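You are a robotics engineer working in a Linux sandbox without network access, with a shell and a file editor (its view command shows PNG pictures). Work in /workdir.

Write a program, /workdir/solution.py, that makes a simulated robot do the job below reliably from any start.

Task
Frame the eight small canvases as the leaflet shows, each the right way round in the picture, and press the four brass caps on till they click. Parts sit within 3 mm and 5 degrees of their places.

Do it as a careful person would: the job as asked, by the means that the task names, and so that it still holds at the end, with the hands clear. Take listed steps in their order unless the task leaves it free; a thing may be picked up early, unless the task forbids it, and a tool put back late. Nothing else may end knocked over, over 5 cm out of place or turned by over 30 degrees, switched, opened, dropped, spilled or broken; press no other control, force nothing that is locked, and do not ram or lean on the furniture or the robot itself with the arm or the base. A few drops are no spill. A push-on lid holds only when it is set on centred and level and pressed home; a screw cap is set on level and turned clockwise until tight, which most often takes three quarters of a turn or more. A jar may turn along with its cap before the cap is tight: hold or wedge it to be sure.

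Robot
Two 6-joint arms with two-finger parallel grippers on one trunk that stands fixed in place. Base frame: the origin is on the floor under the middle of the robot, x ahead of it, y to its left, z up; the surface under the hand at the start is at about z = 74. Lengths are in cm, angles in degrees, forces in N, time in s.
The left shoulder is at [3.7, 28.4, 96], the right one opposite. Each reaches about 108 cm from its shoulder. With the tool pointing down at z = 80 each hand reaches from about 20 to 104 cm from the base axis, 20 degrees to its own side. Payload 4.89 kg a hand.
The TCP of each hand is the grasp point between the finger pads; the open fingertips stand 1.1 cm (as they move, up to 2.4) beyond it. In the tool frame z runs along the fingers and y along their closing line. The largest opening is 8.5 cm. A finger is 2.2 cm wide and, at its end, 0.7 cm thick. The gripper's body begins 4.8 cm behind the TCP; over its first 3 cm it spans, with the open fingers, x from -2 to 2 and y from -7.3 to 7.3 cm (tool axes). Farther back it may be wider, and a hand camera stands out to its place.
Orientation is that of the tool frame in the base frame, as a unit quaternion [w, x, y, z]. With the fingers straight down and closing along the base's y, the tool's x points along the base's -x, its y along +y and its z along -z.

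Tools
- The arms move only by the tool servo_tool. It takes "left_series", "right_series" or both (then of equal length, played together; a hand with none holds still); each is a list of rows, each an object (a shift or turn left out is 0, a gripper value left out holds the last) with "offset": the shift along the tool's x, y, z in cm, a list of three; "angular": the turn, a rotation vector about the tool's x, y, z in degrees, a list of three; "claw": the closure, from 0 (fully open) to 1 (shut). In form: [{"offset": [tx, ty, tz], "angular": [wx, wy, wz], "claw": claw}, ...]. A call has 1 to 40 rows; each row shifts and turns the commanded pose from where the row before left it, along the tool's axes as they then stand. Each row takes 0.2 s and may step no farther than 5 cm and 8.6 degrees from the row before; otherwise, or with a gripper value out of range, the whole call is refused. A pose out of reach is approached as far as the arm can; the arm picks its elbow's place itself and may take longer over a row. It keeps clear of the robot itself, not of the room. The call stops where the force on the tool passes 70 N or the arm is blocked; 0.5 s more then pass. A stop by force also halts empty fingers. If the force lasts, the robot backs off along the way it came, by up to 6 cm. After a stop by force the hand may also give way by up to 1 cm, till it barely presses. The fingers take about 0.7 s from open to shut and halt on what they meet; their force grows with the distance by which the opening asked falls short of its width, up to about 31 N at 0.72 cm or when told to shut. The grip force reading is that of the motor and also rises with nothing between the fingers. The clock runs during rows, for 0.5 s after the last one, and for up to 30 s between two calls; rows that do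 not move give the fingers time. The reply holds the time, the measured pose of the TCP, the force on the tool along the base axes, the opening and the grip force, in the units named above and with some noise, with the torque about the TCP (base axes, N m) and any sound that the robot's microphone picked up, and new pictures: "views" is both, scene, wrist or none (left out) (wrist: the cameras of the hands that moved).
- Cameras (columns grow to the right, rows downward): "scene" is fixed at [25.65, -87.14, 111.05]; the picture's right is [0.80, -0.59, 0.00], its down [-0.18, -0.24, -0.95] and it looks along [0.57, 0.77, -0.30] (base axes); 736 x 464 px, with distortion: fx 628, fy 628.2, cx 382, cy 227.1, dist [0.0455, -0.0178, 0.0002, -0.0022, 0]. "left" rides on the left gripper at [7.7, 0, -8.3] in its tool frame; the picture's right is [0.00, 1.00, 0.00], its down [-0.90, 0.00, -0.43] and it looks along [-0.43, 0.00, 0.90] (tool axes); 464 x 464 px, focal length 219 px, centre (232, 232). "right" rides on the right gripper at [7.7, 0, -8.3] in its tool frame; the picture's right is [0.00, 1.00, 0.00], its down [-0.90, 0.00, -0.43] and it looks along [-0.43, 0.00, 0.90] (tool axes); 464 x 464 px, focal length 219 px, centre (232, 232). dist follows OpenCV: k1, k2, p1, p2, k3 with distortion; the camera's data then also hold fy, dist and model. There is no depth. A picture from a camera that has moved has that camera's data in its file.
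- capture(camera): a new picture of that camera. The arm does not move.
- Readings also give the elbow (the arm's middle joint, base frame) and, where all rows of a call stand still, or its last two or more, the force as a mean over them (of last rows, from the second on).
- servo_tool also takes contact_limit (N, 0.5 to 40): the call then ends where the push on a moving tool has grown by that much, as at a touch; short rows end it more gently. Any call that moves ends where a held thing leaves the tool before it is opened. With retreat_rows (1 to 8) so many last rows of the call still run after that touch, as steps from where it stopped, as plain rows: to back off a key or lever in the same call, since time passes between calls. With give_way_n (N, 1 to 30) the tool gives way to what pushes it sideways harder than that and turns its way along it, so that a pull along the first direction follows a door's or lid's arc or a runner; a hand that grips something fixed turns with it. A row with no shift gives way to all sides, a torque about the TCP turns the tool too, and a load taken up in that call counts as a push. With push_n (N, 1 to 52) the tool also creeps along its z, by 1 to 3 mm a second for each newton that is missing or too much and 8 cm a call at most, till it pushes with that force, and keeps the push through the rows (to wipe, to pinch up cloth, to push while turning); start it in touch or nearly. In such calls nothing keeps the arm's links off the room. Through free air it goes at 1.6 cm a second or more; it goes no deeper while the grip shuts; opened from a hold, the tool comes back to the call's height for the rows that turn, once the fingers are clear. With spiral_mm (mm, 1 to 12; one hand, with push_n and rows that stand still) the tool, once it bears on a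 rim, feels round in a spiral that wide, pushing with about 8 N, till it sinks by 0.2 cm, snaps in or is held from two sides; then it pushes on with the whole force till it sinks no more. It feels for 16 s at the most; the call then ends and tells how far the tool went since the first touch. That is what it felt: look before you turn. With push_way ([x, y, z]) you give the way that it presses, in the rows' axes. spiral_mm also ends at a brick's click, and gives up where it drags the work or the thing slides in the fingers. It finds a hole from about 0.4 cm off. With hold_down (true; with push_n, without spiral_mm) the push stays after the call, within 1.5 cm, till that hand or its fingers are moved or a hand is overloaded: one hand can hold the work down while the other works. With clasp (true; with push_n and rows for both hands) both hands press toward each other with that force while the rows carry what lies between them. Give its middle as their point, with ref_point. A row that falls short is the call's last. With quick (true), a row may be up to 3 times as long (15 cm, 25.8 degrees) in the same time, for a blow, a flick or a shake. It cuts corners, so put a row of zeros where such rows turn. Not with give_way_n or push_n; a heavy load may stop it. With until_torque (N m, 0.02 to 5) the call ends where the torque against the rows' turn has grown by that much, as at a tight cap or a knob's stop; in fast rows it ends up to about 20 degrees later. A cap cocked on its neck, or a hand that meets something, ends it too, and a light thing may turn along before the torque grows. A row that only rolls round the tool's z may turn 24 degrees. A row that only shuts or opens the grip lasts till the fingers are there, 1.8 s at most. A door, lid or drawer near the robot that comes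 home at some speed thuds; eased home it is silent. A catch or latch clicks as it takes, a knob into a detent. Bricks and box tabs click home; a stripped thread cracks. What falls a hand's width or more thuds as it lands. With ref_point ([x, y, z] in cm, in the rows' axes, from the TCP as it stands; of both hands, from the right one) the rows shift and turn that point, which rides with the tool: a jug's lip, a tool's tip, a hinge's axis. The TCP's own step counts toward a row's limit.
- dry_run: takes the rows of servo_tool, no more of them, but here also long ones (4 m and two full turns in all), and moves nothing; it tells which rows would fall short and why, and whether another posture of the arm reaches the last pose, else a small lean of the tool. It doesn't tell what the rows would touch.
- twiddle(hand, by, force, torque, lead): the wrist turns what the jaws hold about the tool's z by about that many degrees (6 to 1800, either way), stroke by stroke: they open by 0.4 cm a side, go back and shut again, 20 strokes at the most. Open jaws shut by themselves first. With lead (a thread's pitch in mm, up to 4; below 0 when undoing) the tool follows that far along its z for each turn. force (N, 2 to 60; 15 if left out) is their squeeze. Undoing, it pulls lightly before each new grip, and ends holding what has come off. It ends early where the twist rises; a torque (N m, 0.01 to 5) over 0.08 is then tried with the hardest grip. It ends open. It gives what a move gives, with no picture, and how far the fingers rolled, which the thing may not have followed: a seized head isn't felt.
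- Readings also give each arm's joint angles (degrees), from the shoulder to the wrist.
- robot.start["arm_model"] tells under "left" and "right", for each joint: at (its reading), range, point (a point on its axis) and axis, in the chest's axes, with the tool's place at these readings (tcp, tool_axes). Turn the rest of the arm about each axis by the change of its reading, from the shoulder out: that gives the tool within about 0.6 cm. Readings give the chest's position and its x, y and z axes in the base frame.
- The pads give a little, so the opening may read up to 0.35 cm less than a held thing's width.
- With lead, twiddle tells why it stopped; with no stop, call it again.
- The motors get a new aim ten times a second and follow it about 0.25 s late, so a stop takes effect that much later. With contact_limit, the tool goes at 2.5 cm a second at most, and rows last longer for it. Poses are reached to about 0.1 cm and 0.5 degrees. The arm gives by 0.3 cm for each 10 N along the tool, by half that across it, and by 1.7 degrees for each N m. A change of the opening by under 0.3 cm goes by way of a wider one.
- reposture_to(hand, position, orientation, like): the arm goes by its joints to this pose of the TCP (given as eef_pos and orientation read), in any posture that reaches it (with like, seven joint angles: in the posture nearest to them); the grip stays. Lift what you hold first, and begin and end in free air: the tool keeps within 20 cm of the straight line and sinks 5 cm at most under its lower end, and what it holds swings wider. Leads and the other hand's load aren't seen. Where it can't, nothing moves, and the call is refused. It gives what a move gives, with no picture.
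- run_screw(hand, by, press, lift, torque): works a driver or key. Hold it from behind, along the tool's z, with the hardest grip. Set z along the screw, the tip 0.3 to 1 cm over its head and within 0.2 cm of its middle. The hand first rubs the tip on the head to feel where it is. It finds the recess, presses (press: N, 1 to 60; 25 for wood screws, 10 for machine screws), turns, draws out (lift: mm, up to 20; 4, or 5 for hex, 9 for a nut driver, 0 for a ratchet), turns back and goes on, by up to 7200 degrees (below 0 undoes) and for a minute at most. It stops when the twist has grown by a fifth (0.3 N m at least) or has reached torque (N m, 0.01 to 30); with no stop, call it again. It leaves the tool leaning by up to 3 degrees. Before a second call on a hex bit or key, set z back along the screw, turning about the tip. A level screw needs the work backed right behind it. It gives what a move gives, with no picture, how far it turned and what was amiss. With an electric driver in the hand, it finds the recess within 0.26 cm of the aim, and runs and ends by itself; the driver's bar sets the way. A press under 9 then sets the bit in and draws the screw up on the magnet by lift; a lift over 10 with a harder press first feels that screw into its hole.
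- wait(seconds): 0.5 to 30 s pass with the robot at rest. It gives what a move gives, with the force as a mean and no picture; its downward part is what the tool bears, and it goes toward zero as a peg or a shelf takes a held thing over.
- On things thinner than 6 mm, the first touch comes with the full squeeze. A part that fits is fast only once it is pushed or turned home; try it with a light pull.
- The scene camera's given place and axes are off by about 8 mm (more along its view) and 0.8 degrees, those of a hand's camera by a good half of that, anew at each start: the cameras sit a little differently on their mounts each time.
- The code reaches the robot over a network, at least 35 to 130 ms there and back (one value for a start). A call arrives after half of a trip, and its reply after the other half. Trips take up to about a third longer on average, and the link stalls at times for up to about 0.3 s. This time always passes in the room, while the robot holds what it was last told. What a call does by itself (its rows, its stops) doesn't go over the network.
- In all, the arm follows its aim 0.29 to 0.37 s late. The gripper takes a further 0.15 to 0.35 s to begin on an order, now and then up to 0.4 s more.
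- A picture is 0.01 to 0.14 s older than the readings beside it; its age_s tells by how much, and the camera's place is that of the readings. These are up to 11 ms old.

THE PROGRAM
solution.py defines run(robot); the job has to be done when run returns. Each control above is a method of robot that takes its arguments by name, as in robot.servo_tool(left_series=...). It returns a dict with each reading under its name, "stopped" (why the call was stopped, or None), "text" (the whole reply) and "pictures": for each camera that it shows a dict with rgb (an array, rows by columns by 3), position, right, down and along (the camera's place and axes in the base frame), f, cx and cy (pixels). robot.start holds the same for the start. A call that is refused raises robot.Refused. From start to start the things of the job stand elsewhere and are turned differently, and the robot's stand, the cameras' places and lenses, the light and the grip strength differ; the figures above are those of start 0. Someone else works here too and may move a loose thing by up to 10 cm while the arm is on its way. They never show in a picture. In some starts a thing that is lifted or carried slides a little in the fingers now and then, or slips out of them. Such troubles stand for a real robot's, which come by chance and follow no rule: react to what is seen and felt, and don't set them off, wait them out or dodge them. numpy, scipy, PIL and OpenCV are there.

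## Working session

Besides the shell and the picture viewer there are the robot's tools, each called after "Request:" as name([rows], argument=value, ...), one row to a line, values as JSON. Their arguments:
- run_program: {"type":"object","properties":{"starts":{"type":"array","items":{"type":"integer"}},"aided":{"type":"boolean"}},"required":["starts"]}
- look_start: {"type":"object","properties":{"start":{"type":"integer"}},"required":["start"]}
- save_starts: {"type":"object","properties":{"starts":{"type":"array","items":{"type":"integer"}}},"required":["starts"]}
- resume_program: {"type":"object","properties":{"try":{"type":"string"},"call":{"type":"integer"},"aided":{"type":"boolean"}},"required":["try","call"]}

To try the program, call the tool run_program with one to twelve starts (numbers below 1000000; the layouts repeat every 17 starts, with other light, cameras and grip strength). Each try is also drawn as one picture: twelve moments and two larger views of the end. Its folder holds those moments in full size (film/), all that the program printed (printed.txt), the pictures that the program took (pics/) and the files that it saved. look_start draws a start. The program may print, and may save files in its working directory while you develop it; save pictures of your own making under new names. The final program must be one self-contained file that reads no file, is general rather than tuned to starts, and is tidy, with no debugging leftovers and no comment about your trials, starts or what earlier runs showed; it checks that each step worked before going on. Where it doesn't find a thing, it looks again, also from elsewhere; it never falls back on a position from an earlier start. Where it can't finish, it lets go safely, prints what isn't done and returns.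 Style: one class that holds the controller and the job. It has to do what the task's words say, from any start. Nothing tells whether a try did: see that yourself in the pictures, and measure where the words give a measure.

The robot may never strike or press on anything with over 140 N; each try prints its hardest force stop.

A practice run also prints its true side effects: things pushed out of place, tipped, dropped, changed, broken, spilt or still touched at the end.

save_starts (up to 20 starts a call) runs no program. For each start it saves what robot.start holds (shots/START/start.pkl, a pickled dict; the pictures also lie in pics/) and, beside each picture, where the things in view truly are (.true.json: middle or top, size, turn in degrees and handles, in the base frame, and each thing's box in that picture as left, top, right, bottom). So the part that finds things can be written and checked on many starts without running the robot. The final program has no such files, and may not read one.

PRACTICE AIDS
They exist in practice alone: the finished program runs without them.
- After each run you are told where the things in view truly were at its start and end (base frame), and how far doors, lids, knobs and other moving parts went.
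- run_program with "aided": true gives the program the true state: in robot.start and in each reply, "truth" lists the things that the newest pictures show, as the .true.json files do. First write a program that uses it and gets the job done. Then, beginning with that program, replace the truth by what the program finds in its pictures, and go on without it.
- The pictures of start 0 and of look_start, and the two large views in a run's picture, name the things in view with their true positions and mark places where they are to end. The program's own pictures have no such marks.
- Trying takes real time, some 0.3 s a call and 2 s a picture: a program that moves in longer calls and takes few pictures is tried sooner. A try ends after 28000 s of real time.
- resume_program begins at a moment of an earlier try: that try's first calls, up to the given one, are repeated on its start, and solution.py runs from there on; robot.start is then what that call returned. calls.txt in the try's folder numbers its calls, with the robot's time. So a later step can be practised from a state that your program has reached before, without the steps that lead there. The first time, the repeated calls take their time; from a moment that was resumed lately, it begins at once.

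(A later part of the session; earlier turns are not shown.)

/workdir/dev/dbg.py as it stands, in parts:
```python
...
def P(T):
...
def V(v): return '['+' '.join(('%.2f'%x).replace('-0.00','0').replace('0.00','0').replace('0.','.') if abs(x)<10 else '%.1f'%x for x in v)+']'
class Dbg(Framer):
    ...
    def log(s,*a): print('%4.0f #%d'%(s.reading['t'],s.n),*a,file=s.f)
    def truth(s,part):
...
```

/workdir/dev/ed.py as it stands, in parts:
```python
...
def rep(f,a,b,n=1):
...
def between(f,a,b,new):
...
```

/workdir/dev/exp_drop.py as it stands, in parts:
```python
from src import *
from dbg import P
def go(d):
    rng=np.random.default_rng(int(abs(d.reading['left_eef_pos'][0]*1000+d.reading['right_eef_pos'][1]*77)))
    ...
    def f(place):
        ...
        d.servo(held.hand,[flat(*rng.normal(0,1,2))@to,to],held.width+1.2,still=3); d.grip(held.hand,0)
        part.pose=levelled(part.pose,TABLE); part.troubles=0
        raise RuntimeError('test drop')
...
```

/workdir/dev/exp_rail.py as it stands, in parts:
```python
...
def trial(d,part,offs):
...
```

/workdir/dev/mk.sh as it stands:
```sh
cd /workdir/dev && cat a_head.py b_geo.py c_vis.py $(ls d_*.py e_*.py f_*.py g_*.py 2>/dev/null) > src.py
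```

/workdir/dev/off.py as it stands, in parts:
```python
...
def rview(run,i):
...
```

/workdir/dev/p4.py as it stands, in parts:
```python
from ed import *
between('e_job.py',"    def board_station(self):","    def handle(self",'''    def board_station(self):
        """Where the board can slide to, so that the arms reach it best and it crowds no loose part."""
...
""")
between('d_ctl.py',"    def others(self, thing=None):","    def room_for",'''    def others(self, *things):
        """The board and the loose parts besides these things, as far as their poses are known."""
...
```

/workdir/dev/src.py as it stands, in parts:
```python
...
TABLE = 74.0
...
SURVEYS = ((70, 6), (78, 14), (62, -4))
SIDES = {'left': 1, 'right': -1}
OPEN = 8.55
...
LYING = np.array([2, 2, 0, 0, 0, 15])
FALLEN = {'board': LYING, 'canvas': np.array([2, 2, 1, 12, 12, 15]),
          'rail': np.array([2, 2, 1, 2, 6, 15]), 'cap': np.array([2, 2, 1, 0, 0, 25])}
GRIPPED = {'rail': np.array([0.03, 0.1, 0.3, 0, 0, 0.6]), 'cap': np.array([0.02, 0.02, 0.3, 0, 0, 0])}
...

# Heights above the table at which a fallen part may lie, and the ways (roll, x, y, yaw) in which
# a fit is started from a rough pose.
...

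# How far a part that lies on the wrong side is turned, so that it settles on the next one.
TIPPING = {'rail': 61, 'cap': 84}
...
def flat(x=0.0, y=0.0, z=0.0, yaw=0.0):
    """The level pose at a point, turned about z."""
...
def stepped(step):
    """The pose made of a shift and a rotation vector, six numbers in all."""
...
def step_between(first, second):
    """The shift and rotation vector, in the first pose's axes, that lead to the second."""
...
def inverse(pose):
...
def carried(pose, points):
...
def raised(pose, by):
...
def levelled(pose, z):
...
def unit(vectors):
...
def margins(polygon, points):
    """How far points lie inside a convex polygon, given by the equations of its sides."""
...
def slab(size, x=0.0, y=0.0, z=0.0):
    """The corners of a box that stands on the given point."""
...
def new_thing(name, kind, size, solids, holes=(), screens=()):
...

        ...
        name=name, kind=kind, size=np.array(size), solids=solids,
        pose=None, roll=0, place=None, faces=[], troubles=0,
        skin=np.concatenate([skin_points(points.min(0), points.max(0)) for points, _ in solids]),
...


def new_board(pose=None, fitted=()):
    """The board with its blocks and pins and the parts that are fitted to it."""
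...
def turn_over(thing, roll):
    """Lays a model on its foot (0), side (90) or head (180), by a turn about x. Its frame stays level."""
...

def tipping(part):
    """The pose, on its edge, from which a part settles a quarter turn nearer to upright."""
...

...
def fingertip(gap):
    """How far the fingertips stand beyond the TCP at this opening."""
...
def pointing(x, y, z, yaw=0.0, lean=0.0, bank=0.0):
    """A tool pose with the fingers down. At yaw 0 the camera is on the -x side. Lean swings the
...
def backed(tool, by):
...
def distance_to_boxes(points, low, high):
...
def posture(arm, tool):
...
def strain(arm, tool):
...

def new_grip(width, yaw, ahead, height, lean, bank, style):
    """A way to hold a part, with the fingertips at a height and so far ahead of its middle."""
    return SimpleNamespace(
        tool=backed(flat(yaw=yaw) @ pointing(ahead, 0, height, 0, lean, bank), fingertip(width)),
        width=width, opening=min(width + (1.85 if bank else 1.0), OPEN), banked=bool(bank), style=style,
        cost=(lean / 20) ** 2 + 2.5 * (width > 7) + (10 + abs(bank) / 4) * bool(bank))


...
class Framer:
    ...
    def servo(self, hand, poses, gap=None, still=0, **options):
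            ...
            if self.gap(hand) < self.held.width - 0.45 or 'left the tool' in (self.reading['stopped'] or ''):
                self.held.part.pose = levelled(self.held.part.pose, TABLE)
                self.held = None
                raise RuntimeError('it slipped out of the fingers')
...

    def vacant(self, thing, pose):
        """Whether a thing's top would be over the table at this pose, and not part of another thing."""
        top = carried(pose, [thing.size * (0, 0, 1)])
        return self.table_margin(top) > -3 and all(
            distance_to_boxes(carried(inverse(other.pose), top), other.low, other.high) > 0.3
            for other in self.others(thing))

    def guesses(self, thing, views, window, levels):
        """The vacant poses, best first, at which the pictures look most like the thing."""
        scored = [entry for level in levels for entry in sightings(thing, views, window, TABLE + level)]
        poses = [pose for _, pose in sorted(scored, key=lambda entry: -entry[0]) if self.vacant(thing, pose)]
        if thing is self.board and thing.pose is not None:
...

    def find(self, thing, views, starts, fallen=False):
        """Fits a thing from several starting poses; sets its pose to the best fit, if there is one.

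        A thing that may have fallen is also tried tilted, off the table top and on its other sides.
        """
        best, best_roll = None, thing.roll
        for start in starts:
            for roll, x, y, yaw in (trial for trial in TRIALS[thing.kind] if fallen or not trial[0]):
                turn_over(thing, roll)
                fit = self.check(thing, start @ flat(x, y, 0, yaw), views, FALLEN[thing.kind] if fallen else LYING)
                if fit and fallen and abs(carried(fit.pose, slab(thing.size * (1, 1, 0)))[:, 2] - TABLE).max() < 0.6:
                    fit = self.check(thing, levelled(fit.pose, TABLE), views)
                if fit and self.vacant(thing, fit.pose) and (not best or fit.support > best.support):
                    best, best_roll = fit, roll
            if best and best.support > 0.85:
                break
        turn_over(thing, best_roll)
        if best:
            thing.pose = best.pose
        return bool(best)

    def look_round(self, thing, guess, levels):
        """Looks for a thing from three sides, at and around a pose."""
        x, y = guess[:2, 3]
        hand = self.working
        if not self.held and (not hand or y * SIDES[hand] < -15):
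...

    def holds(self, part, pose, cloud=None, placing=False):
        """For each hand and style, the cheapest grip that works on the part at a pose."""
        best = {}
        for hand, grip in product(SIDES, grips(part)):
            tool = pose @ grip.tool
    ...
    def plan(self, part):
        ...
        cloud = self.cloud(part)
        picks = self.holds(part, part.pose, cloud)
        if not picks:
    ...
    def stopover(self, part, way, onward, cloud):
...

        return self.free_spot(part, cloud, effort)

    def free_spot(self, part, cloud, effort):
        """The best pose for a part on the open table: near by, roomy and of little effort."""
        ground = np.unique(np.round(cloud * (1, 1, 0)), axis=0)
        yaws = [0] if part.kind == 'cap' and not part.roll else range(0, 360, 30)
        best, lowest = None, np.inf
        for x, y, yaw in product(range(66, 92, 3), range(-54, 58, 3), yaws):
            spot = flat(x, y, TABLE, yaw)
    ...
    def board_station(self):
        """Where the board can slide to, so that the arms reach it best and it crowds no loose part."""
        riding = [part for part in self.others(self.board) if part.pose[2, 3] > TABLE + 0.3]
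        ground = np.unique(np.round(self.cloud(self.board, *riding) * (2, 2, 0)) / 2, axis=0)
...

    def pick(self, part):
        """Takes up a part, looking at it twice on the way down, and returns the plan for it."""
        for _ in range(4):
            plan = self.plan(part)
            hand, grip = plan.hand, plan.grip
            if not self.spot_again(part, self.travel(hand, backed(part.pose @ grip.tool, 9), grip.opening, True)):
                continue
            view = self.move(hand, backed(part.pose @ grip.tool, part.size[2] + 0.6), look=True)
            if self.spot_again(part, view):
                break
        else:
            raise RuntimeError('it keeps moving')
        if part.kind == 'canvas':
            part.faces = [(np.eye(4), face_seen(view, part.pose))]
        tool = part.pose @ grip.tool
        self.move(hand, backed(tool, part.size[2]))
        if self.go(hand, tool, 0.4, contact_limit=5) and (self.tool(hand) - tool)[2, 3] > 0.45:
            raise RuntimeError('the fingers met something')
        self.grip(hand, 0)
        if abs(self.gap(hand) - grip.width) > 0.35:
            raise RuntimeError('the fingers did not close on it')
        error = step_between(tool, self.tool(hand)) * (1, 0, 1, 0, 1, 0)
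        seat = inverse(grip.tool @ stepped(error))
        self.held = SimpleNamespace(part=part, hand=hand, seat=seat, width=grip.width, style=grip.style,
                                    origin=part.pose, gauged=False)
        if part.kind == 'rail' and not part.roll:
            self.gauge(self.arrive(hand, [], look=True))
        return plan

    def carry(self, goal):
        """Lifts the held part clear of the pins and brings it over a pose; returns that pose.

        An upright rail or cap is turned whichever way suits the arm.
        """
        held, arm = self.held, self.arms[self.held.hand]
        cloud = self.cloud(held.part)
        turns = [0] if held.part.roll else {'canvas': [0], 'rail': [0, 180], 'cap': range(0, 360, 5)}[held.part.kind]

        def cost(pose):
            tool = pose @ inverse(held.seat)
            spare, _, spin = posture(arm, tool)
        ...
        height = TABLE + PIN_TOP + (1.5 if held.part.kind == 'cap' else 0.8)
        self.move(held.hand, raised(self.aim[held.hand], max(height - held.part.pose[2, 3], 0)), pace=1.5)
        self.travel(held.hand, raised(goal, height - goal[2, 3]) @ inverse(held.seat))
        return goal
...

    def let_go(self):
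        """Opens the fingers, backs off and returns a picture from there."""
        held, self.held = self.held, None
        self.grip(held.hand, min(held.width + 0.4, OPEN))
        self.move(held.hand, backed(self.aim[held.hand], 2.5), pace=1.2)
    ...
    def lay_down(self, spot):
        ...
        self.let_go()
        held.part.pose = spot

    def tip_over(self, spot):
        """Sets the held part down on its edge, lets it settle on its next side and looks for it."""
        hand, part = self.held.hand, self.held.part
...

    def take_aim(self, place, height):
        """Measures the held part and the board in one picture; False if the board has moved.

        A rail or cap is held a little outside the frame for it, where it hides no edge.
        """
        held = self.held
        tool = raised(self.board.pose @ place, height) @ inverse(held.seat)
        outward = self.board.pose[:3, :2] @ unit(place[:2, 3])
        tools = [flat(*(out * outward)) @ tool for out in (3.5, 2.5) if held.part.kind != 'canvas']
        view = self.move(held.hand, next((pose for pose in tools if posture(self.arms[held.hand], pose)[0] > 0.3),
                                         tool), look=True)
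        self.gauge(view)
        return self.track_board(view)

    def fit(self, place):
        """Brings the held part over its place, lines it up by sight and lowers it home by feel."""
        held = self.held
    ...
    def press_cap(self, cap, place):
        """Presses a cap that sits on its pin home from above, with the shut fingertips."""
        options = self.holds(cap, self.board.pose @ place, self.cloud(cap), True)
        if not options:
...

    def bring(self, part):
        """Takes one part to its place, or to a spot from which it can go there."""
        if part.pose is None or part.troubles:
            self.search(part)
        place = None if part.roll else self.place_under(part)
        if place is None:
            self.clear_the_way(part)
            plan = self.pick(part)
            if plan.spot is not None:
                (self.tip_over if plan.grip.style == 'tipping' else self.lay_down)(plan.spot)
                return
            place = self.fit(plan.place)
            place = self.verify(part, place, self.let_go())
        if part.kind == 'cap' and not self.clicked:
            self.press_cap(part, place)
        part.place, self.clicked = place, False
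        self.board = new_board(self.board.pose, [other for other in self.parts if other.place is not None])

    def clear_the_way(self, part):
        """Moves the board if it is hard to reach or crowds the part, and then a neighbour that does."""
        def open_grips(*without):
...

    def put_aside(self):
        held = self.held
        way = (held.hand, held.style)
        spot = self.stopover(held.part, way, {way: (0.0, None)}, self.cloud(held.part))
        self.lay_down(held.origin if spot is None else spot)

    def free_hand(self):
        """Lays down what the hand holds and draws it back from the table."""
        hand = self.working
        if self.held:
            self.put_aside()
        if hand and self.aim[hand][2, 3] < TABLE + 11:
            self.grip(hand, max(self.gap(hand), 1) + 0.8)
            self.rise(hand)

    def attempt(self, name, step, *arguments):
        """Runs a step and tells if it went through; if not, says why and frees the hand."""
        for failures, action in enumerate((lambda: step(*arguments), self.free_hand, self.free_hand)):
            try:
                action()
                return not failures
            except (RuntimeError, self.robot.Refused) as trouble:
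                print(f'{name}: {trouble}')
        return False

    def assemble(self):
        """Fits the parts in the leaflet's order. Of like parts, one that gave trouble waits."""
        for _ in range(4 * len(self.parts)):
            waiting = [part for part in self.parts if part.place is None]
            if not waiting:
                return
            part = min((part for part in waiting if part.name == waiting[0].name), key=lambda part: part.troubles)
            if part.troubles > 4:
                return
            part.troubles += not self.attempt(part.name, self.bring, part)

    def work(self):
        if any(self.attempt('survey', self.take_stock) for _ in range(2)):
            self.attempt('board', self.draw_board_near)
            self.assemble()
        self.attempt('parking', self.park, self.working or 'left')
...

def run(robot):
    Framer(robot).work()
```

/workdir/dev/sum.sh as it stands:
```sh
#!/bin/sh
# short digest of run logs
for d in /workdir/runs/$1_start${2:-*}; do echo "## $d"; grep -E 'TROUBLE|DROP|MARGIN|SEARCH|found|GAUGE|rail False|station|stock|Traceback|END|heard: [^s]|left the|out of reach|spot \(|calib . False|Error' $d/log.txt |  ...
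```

View /workdir/v/a.png

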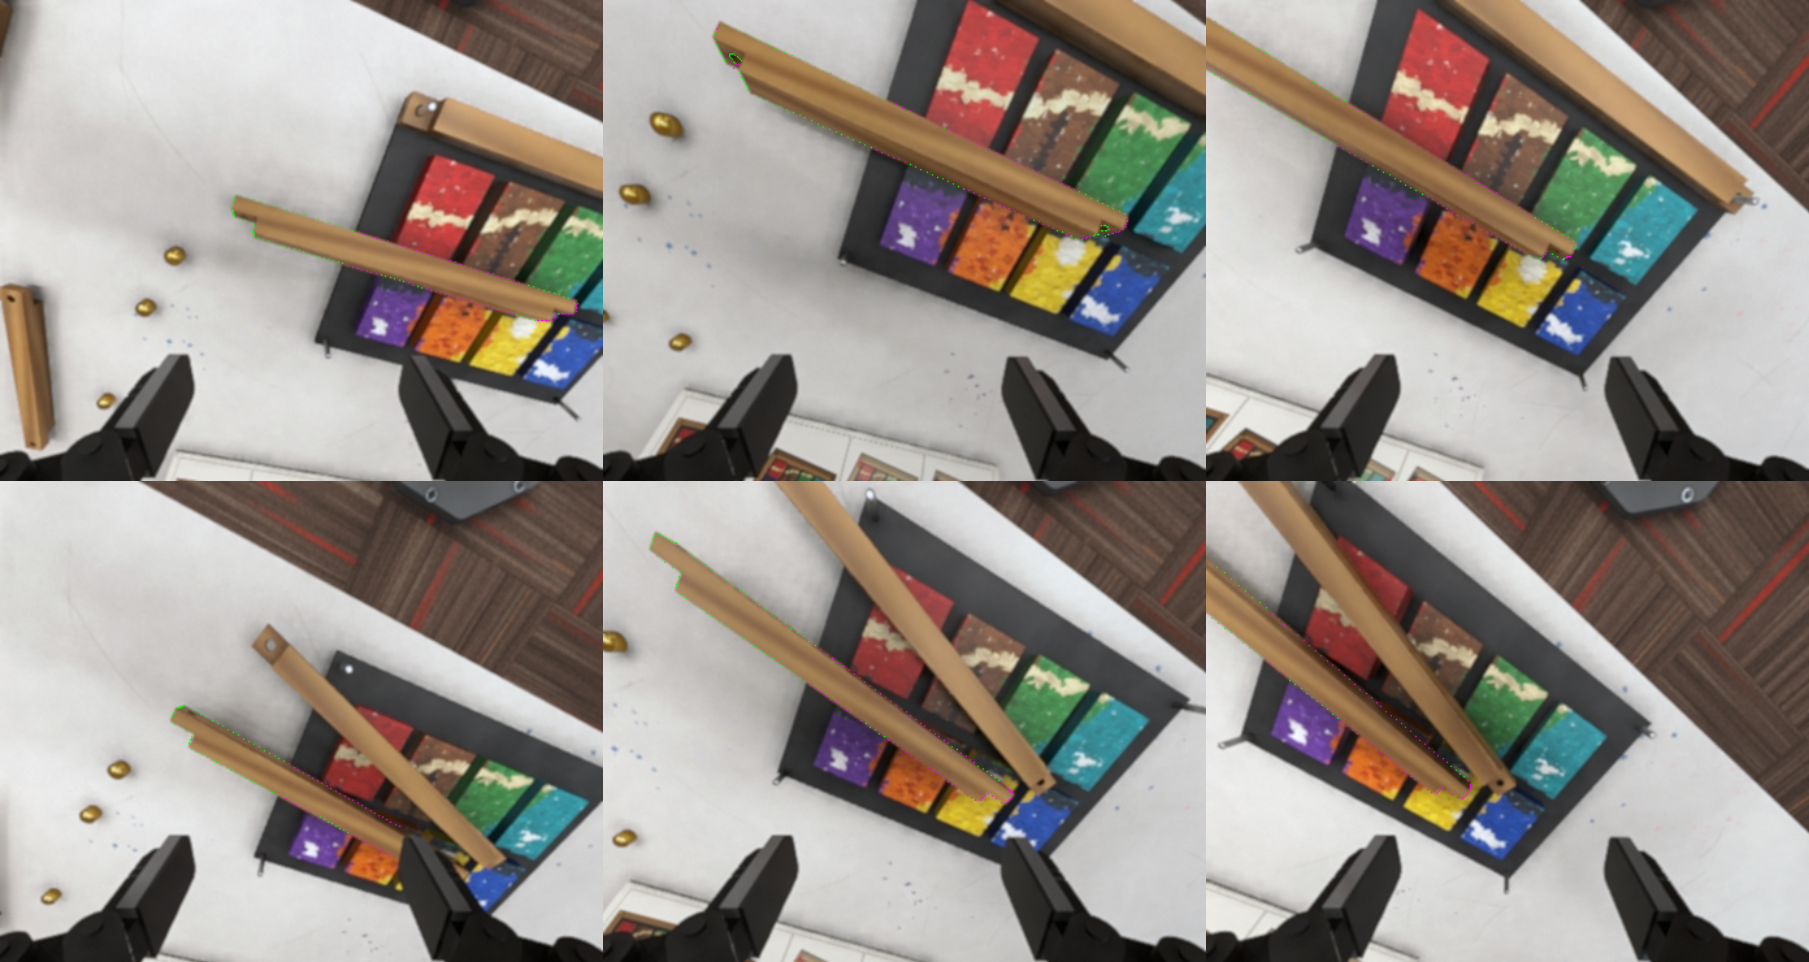

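```bash
cd /workdir/dev; mkdir -p bak/v025; cp ?_*.py src.py bak/v025/; cat > t_ed.py <<'E'
from ed import *
rep('a_head.py',"'rail': np.array([2, 2, 1, 2, 6, 15])","'rail': np.array([2, 2, 1, 8, 6, 15])")
between('a_head.py','# Heights above the table','# How far a part that lies','''# Heights above the table at which a fallen part may lie, and the ways in which a fit is started
# from a rough pose: (roll onto another side, further twist, x, y, yaw).
LEVELS = (0.0, 1.0, 2.0, 3.0)
TRIALS = {
    'board': list(product([0], [0], (0, 1.2, -1.2), (0, 1.2, -1.2), (0, 2.5, -2.5))),
    'canvas': [(0, 0, 0, 0, 0)],
    'rail': [(roll, twist, x, 0, yaw) for twist in (0, 30, -30)
             for roll, yaw in ((0, 0), (180, 0), (90, 0), (90, 180)) for x in (0, 1.5, -1.5)],
    'cap': [(0, 0, 0, 0, 0), (180, 0, 0, 0, 0)] + [(90, 0, 0, 0, yaw) for yaw in range(0, 360, 45)],
}

''')
rep('b_geo.py',"pose=None, roll=0, place=None, faces=[], troubles=0,","pose=None, roll=0, sure=False, place=None, faces=[], troubles=0,")
rep('b_geo.py','''def tipping(part):''','''def twisted(thing, angle):
    """The step that turns a thing about its lengthwise middle line."""
    return flat(z=thing.size[2] / 2) @ stepped([0, 0, 0, angle, 0, 0]) @ flat(z=-thing.size[2] / 2)


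def aloft(part):
    """Whether a loose part lies on something other than the table."""
    return part.pose is not None and part.pose[2, 3] > TABLE + 0.3


def tipping(part):''')
rep('b_geo.py','''def new_grip(width, yaw, ahead, height, lean, bank, style):
    """A way to hold a part, with the fingertips at a height and so far ahead of its middle."""
    return SimpleNamespace(
        tool=backed(flat(yaw=yaw) @ pointing(ahead, 0, height, 0, lean, bank), fingertip(width)),
        width=width, opening=min(width + (1.85 if bank else 1.0), OPEN), banked=bool(bank), style=style,
        cost=(lean / 20) ** 2 + 2.5 * (width > 7) + (10 + abs(bank) / 4) * bool(bank))
''','''def new_grip(width, yaw, ahead, height, lean, bank, style, spare=1.0, cost=0.0):
    """A way to hold a part, with the fingertips at a height and so far ahead of its middle."""
    return SimpleNamespace(
        tool=backed(flat(yaw=yaw) @ pointing(ahead, 0, height, 0, lean, bank), fingertip(width)),
        width=width, opening=min(width + spare + 0.85 * bool(bank), OPEN), banked=bool(bank), style=style,
        cost=cost + (lean / 20) ** 2 + 2.5 * (width > 7) + (10 + abs(bank) / 4) * bool(bank))


def deep_grips(part):
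    """Ways to lift a rail or cap off other things. Wide open and low, they suit any way it lies."""
    turn, shift, spare = {'rail': (180, 4.0, 2.4), 'cap': (30, 0.5, 1.7)}[part.kind]
    return [new_grip(min(part.size[1:]), yaw, side * shift, part.size[2] / 2 - depth, lean, 0, 'deep',
                     spare, abs(side) - 16 * depth)
            for yaw, side, depth, lean in product(range(0, 360, turn), (0, 1, -1), (0.65, 0.45, 0.25, 0.05),
                                                  (0, 12, -12, 24, -24))]
''')
# ---- finding
between('d_ctl.py','    def vacant','    def guesses','''    def vacant(self, thing, pose):
        """Whether a thing would be over the table at this pose, and not inside another thing."""
        if thing.kind == 'rail':
            points = carried(pose, np.linspace((-0.35, 0, 0.5), (0.35, 0, 0.5), 9) * thing.size)
        else:
            points = carried(pose, [thing.size * (0, 0, 1)])
        return margins(self.table, points).mean() > -3 and all(
            distance_to_boxes(carried(inverse(other.pose), points), other.low, other.high) > 0.3
            for other in self.others(thing))

''')
between('d_ctl.py','    def find','    def look_round','''    def find(self, thing, views, starts, fallen=False):
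        """Fits a thing from several starting poses; sets its pose to the best fit, if there is one.

        A thing that may have fallen is also tried tilted, off the table top and on its other sides.
        A rail's twist is left out of its pose, since closing fingers undo it.
        """
        trials = [trial for trial in TRIALS[thing.kind] if fallen or not any(trial[:2])]
        best, best_roll = None, thing.roll
        for start, (roll, twist, x, y, yaw) in product(starts, trials):
            if best and best.support > 0.85 and (twist or (roll, twist, x, y, yaw) == trials[0]):
                break
            turn_over(thing, roll)
            pose = start @ flat(x, y, 0, yaw) @ twisted(thing, twist)
            fit = self.check(thing, pose, views, FALLEN[thing.kind] if fallen else LYING)
            if fit and fallen and abs(carried(fit.pose, slab(thing.size * (1, 1, 0)))[:, 2] - TABLE).max() < 0.6:
                fit = self.check(thing, levelled(fit.pose, TABLE), views)
            if fit and self.vacant(thing, fit.pose) and (not best or fit.support > best.support):
                best, best_roll = fit, roll
        turn_over(thing, best_roll)
        if best:
            twist = np.degrees(np.arctan2(*best.pose[2, 1:3])) if thing.kind == 'rail' else 0
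            thing.pose, thing.sure = best.pose @ twisted(thing, -twist), True
        return bool(best)

''')
rep('d_ctl.py','''                self.held.part.pose = levelled(self.held.part.pose, TABLE)
''','''                self.held.part.pose, self.held.part.sure = levelled(self.held.part.pose, TABLE), False
''')
# ---- planning
rep('e_job.py','''    def holds(self, part, pose, cloud=None, placing=False):
        """For each hand and style, the cheapest grip that works on the part at a pose."""
        best = {}
        for hand, grip in product(SIDES, grips(part)):''','''    def holds(self, choices, pose, cloud=None, placing=False):
        """For each hand and style, the cheapest of these grips that works on a part at a pose."""
        best = {}
        for hand, grip in product(SIDES, choices):''')
s=open('e_job.py').read()
s=s.replace('self.holds(part, ','self.holds(grips(part), ').replace('self.holds(cap, ','self.holds(grips(cap), ')
open('e_job.py','w').write(s)
rep('e_job.py','''        return self.free_spot(part, cloud, effort)

    def free_spot(self, part, cloud, effort):
        """The best pose for a part on the open table: near by, roomy and of little effort."""
        ground = np.unique(np.round(cloud * (1, 1, 0)), axis=0)
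        yaws = [0] if part.kind == 'cap' and not part.roll else range(0, 360, 30)
        best, lowest = None, np.inf
        for x, y, yaw in product(range(66, 92, 3), range(-54, 58, 3), yaws):''','''        return self.free_spot(part, cloud, effort, 360 if part.kind == 'cap' and not part.roll else 30)

    def free_spot(self, part, cloud, effort, turn=30):
        """The best pose for a part on the open table: near by, roomy and of little effort."""
        ground = np.unique(np.round(cloud * (1, 1, 0)), axis=0)
        best, lowest = None, np.inf
        for x, y, yaw in product(range(66, 92, 3), range(-54, 58, 3), range(0, 360, turn)):''')
rep('e_job.py',"if part.pose[2, 3] > TABLE + 0.3]","if aloft(part)]")
between('e_job.py','    def pick(','    def carry','''    def pick(self, part):
        """Takes up a part, looking at it twice on the way down, and returns the plan for it."""
        for _ in range(4):
            plan = self.plan(part)
            hand, grip = plan.hand, plan.grip
            if not self.spot_again(part, self.travel(hand, backed(part.pose @ grip.tool, 9), grip.opening, True)):
                continue
            view = self.move(hand, backed(part.pose @ grip.tool, part.size[2] + 0.6), look=True)
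            if self.spot_again(part, view):
                break
        else:
            raise RuntimeError('it keeps moving')
        if part.kind == 'canvas':
            part.faces = [(np.eye(4), face_seen(view, part.pose))]
        self.grasp(part, hand, grip)
        if part.kind == 'rail' and not part.roll:
            self.gauge(self.arrive(hand, [], look=True))
        return plan

    def grasp(self, part, hand, grip):
        """Lowers the open fingers round a part and closes them on it."""
        tool = part.pose @ grip.tool
        self.move(hand, backed(tool, part.size[2]))
        if self.go(hand, tool, 0.4, contact_limit=5) and (self.tool(hand) - tool)[2, 3] > 0.45:
            raise RuntimeError('the fingers met something')
        self.grip(hand, 0)
        if not grip.width - 0.35 < self.gap(hand) < grip.opening - 0.6:
            raise RuntimeError('the fingers did not close on it')
        error = step_between(tool, self.tool(hand)) * (1, 0, 1, 0, 1, 0)
        self.held = SimpleNamespace(part=part, hand=hand, seat=inverse(grip.tool @ stepped(error)),
                                    width=grip.width, origin=part.pose, gauged=False)
        self.clicked = False

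    def rescue(self, part):
        """Lifts a rail or cap off what it fell on and lays it on the open table."""
        picks = self.holds(deep_grips(part), part.pose, self.cloud(part))
        if not picks:
            raise RuntimeError('no grip reaches it where it fell')
        (hand, _), (_, grip) = min(picks.items(), key=lambda pick: pick[1][0])
        self.travel(hand, backed(part.pose @ grip.tool, 9), grip.opening)
        self.grasp(part, hand, grip)
        self.put_aside()
        part.sure = False

''')
rep('e_job.py','''        self.move(held.hand, raised(self.aim[held.hand], max(height - held.part.pose[2, 3], 0)), pace=1.5)
''','''        lowest = carried(held.part.pose, slab(held.part.size))[:, 2].min()
        self.move(held.hand, raised(self.aim[held.hand], max(height - lowest, 0)), pace=1.5)
''')
rep('e_job.py',"self.grip(held.hand, min(held.width + 0.4, OPEN))","self.grip(held.hand, min(max(held.width, self.gap(held.hand)) + 0.4, OPEN))")
rep('e_job.py','''        """Sets the held part down on its edge, lets it settle on its next side and looks for it."""''','''        """Sets the held part down on its edge and lets it settle on its next side."""''')
rep('e_job.py','''        part.pose = spot
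        self.search(part)
''','''        part.pose, part.sure = spot, False
''')
between('e_job.py','    def take_aim','    def fit(','''    def take_aim(self, place, height):
        """Measures the held part and the board in one picture; False if the board has moved.

        A rail or cap is held a little to one side for it, where it hides no edge, but over the table.
        """
        held = self.held
        pose = raised(self.board.pose @ place, height)
        outward = self.board.pose[:3, :2] @ unit(place[:2, 3])
        asides = [flat(*(out * outward)) @ pose for out in (3.5, 2.5, -3.5) if held.part.kind != 'canvas']
        pose = next((aside for aside in asides if self.table_margin(aside[None, :3, 3]) > 2.5
                     and posture(self.arms[held.hand], aside @ inverse(held.seat))[0] > 0.3), pose)
        view = self.move(held.hand, pose @ inverse(held.seat), look=True)
        self.gauge(view)
        return self.track_board(view)

''')
between('e_job.py','    def bring(','    def clear_the_way','''    def bring(self, part):
        """Takes one part to its place, or to a spot from which it can go there."""
        place = None if part.roll else self.place_under(part)
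        if place is None:
            if part.kind != 'canvas' and aloft(part):
                self.rescue(part)
                return
            self.clear_the_way(part)
            plan = self.pick(part)
            if plan.spot is not None:
                (self.tip_over if plan.grip.style == 'tipping' else self.lay_down)(plan.spot)
                return
            place = self.fit(plan.place)
            place = self.verify(part, place, self.let_go())
        if part.kind == 'cap' and not self.clicked:
            self.press_cap(part, place)
        part.place, self.clicked = place, False
        self.board = new_board(self.board.pose, [other for other in self.parts if other.place is not None])

''')
between('e_job.py','    def put_aside','def run(robot)','''    def put_aside(self):
        """Lays the held part on a free spot near by, or else back where it was."""
        held = self.held
        spot = self.free_spot(held.part, self.cloud(held.part),
                              lambda spot: strain(self.arms[held.hand], spot @ inverse(held.seat)))
        self.lay_down(held.origin if spot is None else spot)

    def put_straight_down(self):
        hand, part = self.held.hand, self.held.part
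        self.go(hand, raised(self.aim[hand], TABLE - 0.6 - part.pose[2, 3]), 0.2, contact_limit=2.5)
        self.let_go()

    def back_off(self):
        hand = self.working
        if hand and self.aim[hand][2, 3] < TABLE + 11:
            self.grip(hand, max(self.gap(hand), 1) + 0.8)
            self.rise(hand)

    # ------------------------------------------------------------ the job

    def attempt(self, name, step, *arguments):
        """Runs a step and tells if it went through; if not, says why."""
        try:
            step(*arguments)
        except (RuntimeError, self.robot.Refused) as trouble:
            print(f'{name}: {trouble}')
            return False
        return True

    def recover(self):
        """After a failed step, lays down what the hand holds and draws it back from the table."""
        for step in (self.put_aside, self.put_aside, self.put_straight_down):
            if self.held:
                self.attempt('laying down', step)
        if not self.held:
            self.attempt('backing off', self.back_off)

    def next_part(self):
        """A part that has gone astray, or else the next in the leaflet's order.

        Of like parts, one that lies on the board goes first and one that gave trouble last.
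        """
        waiting = [part for part in self.parts if part.place is None]
        astray = [part for part in waiting if part.pose is not None and not part.sure]
        return min(astray or [part for part in waiting if part.name == waiting[0].name],
                   key=lambda part: (not aloft(part), part.troubles), default=None)

    def assemble(self):
        for _ in range(6 * len(self.parts)):
            part = self.next_part()
            if part is None or part.troubles > 4 or self.held:
                return
            if not self.attempt(part.name, self.bring if part.sure else self.search, part):
                part.troubles, part.sure = part.troubles + 1, False
                self.recover()

    def work(self):
        if any(self.attempt('survey', self.take_stock) for _ in range(2)):
            if not self.attempt('board', self.draw_board_near):
                self.recover()
            self.assemble()
        self.attempt('parking', self.park, self.working or 'left')
        missing = [part.name for part in self.parts if part.place is None]
        print('Not fitted: ' + ', '.join(missing) if missing else 'The picture is framed and all four caps clicked.')


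''')
E
python t_ed.py; sh mk.sh; python -c "import src"; grep -n "held.style\|\.style" e_job.py
python - <<'E'
from ed import *
rep('exp_drop.py',"part.pose=levelled(part.pose,TABLE); part.troubles=0","part.pose=levelled(part.pose,TABLE); part.troubles=-1")
rep('exp_drop.py',"""    d.fit=f
""","""    d.fit=f
    nxt=d.next_part
    def np_():
        p=nxt()
        if p is not None and p.kind=='cap' and p.troubles>1:
            d.log('GIVEUP cap'); d.parts=[q for q in d.parts if q is not p]; return np_()
        return p
    d.next_part=np_
    src.SURVEYS=SURVEYS[:1]
""")
rep('exp_drop.py',"from dbg import P","from dbg import P\nimport src")
rep('dbg.py',"    def let_go(s","""    def grasp(s,part,hand,grip):
        if grip.style=='deep': s.log('RESCUE',part.name,hand,'cost %.1f'%grip.cost,P(part.pose),s.truth(part))
        return super().grasp(part,hand,grip)
    def let_go(s""")
E
sed -i 's/TROUBLE|DROP/TROUBLE|RESCUE|GIVEUP|DROP/' sum.sh; cp exp_drop.py exp.py
cat > t_x.py <<'E'
from t_tb import *
f0=laststate('025s28')
for run,ids in (('025s28',(86,87,88)),('025s28',(81,82,83)),('025s29',(118,119,120)),('025s29',(144,145,146)),('025s31',(111,112,113))):
    f0=laststate(run)
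    f,_=at(run,ids[0],f0); V=[rview(run,i) for i in ids]; f.standing=np.zeros((0,3))
    r=[p for p in f.parts[8:10] if p.place is None][-1]
    x,y=V[1].pose[:2,3]; x+=3; t=time.time()
    G=f.guesses(r,V,((x-16,x+16),(y-16,y+16)),LEVELS)
    ok=f.find(r,V,G,True); print(run,ids,len(G),ok,r.roll,P(r.pose),'%.0fs'%(time.time()-t))
    if ok:
        f.arms=f0.arms; pk=f.holds(deep_grips(r),r.pose,f.cloud(r)); print([(k,round(c,1),round(g.cost,1)) for k,(c,g) in pk.items()])
E
python t_x.py
```

```text
24:            key = (hand, grip.style)
75:        if grip.style == 'tipping':
87:        arriving = [grip for grip in seats if grip.style == style]
89:                          for grip in seats if grip.style == kept), key=lambda entry: entry[0])[:12]
467:                (self.tip_over if plan.grip.style == 'tipping' else self.lay_down)(plan.spot)
025s28 (86, 87, 88) 7 True 90 (76.36 -7.59 76.53 y92.62 t0.6) 70s
[(('left', 'deep'), np.float64(-4.5), np.float64(-9.4)), (('right', 'deep'), np.float64(-4.6), np.float64(-9.4))]
025s28 (81, 82, 83) 8 True 90 (76.73 -7.65 76.71 y83.66 t2.3) 75s
[(('left', 'deep'), np.float64(-4.4), np.float64(-9.4)), (('right', 'deep'), np.float64(-4.6), np.float64(-9.4))]
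025s29 (118, 119, 120) 4 False 0 (69.18 -0.92 74.00 y-100.22 t0.0) 40s
025s29 (144, 145, 146) 7 False 180 (75.40 -48.12 74.37 y112.93 t2.8) 63s
025s31 (111, 112, 113) 2 False 0 (87.69 -17.46 74.00 y85.44 t0.0) 18s
```

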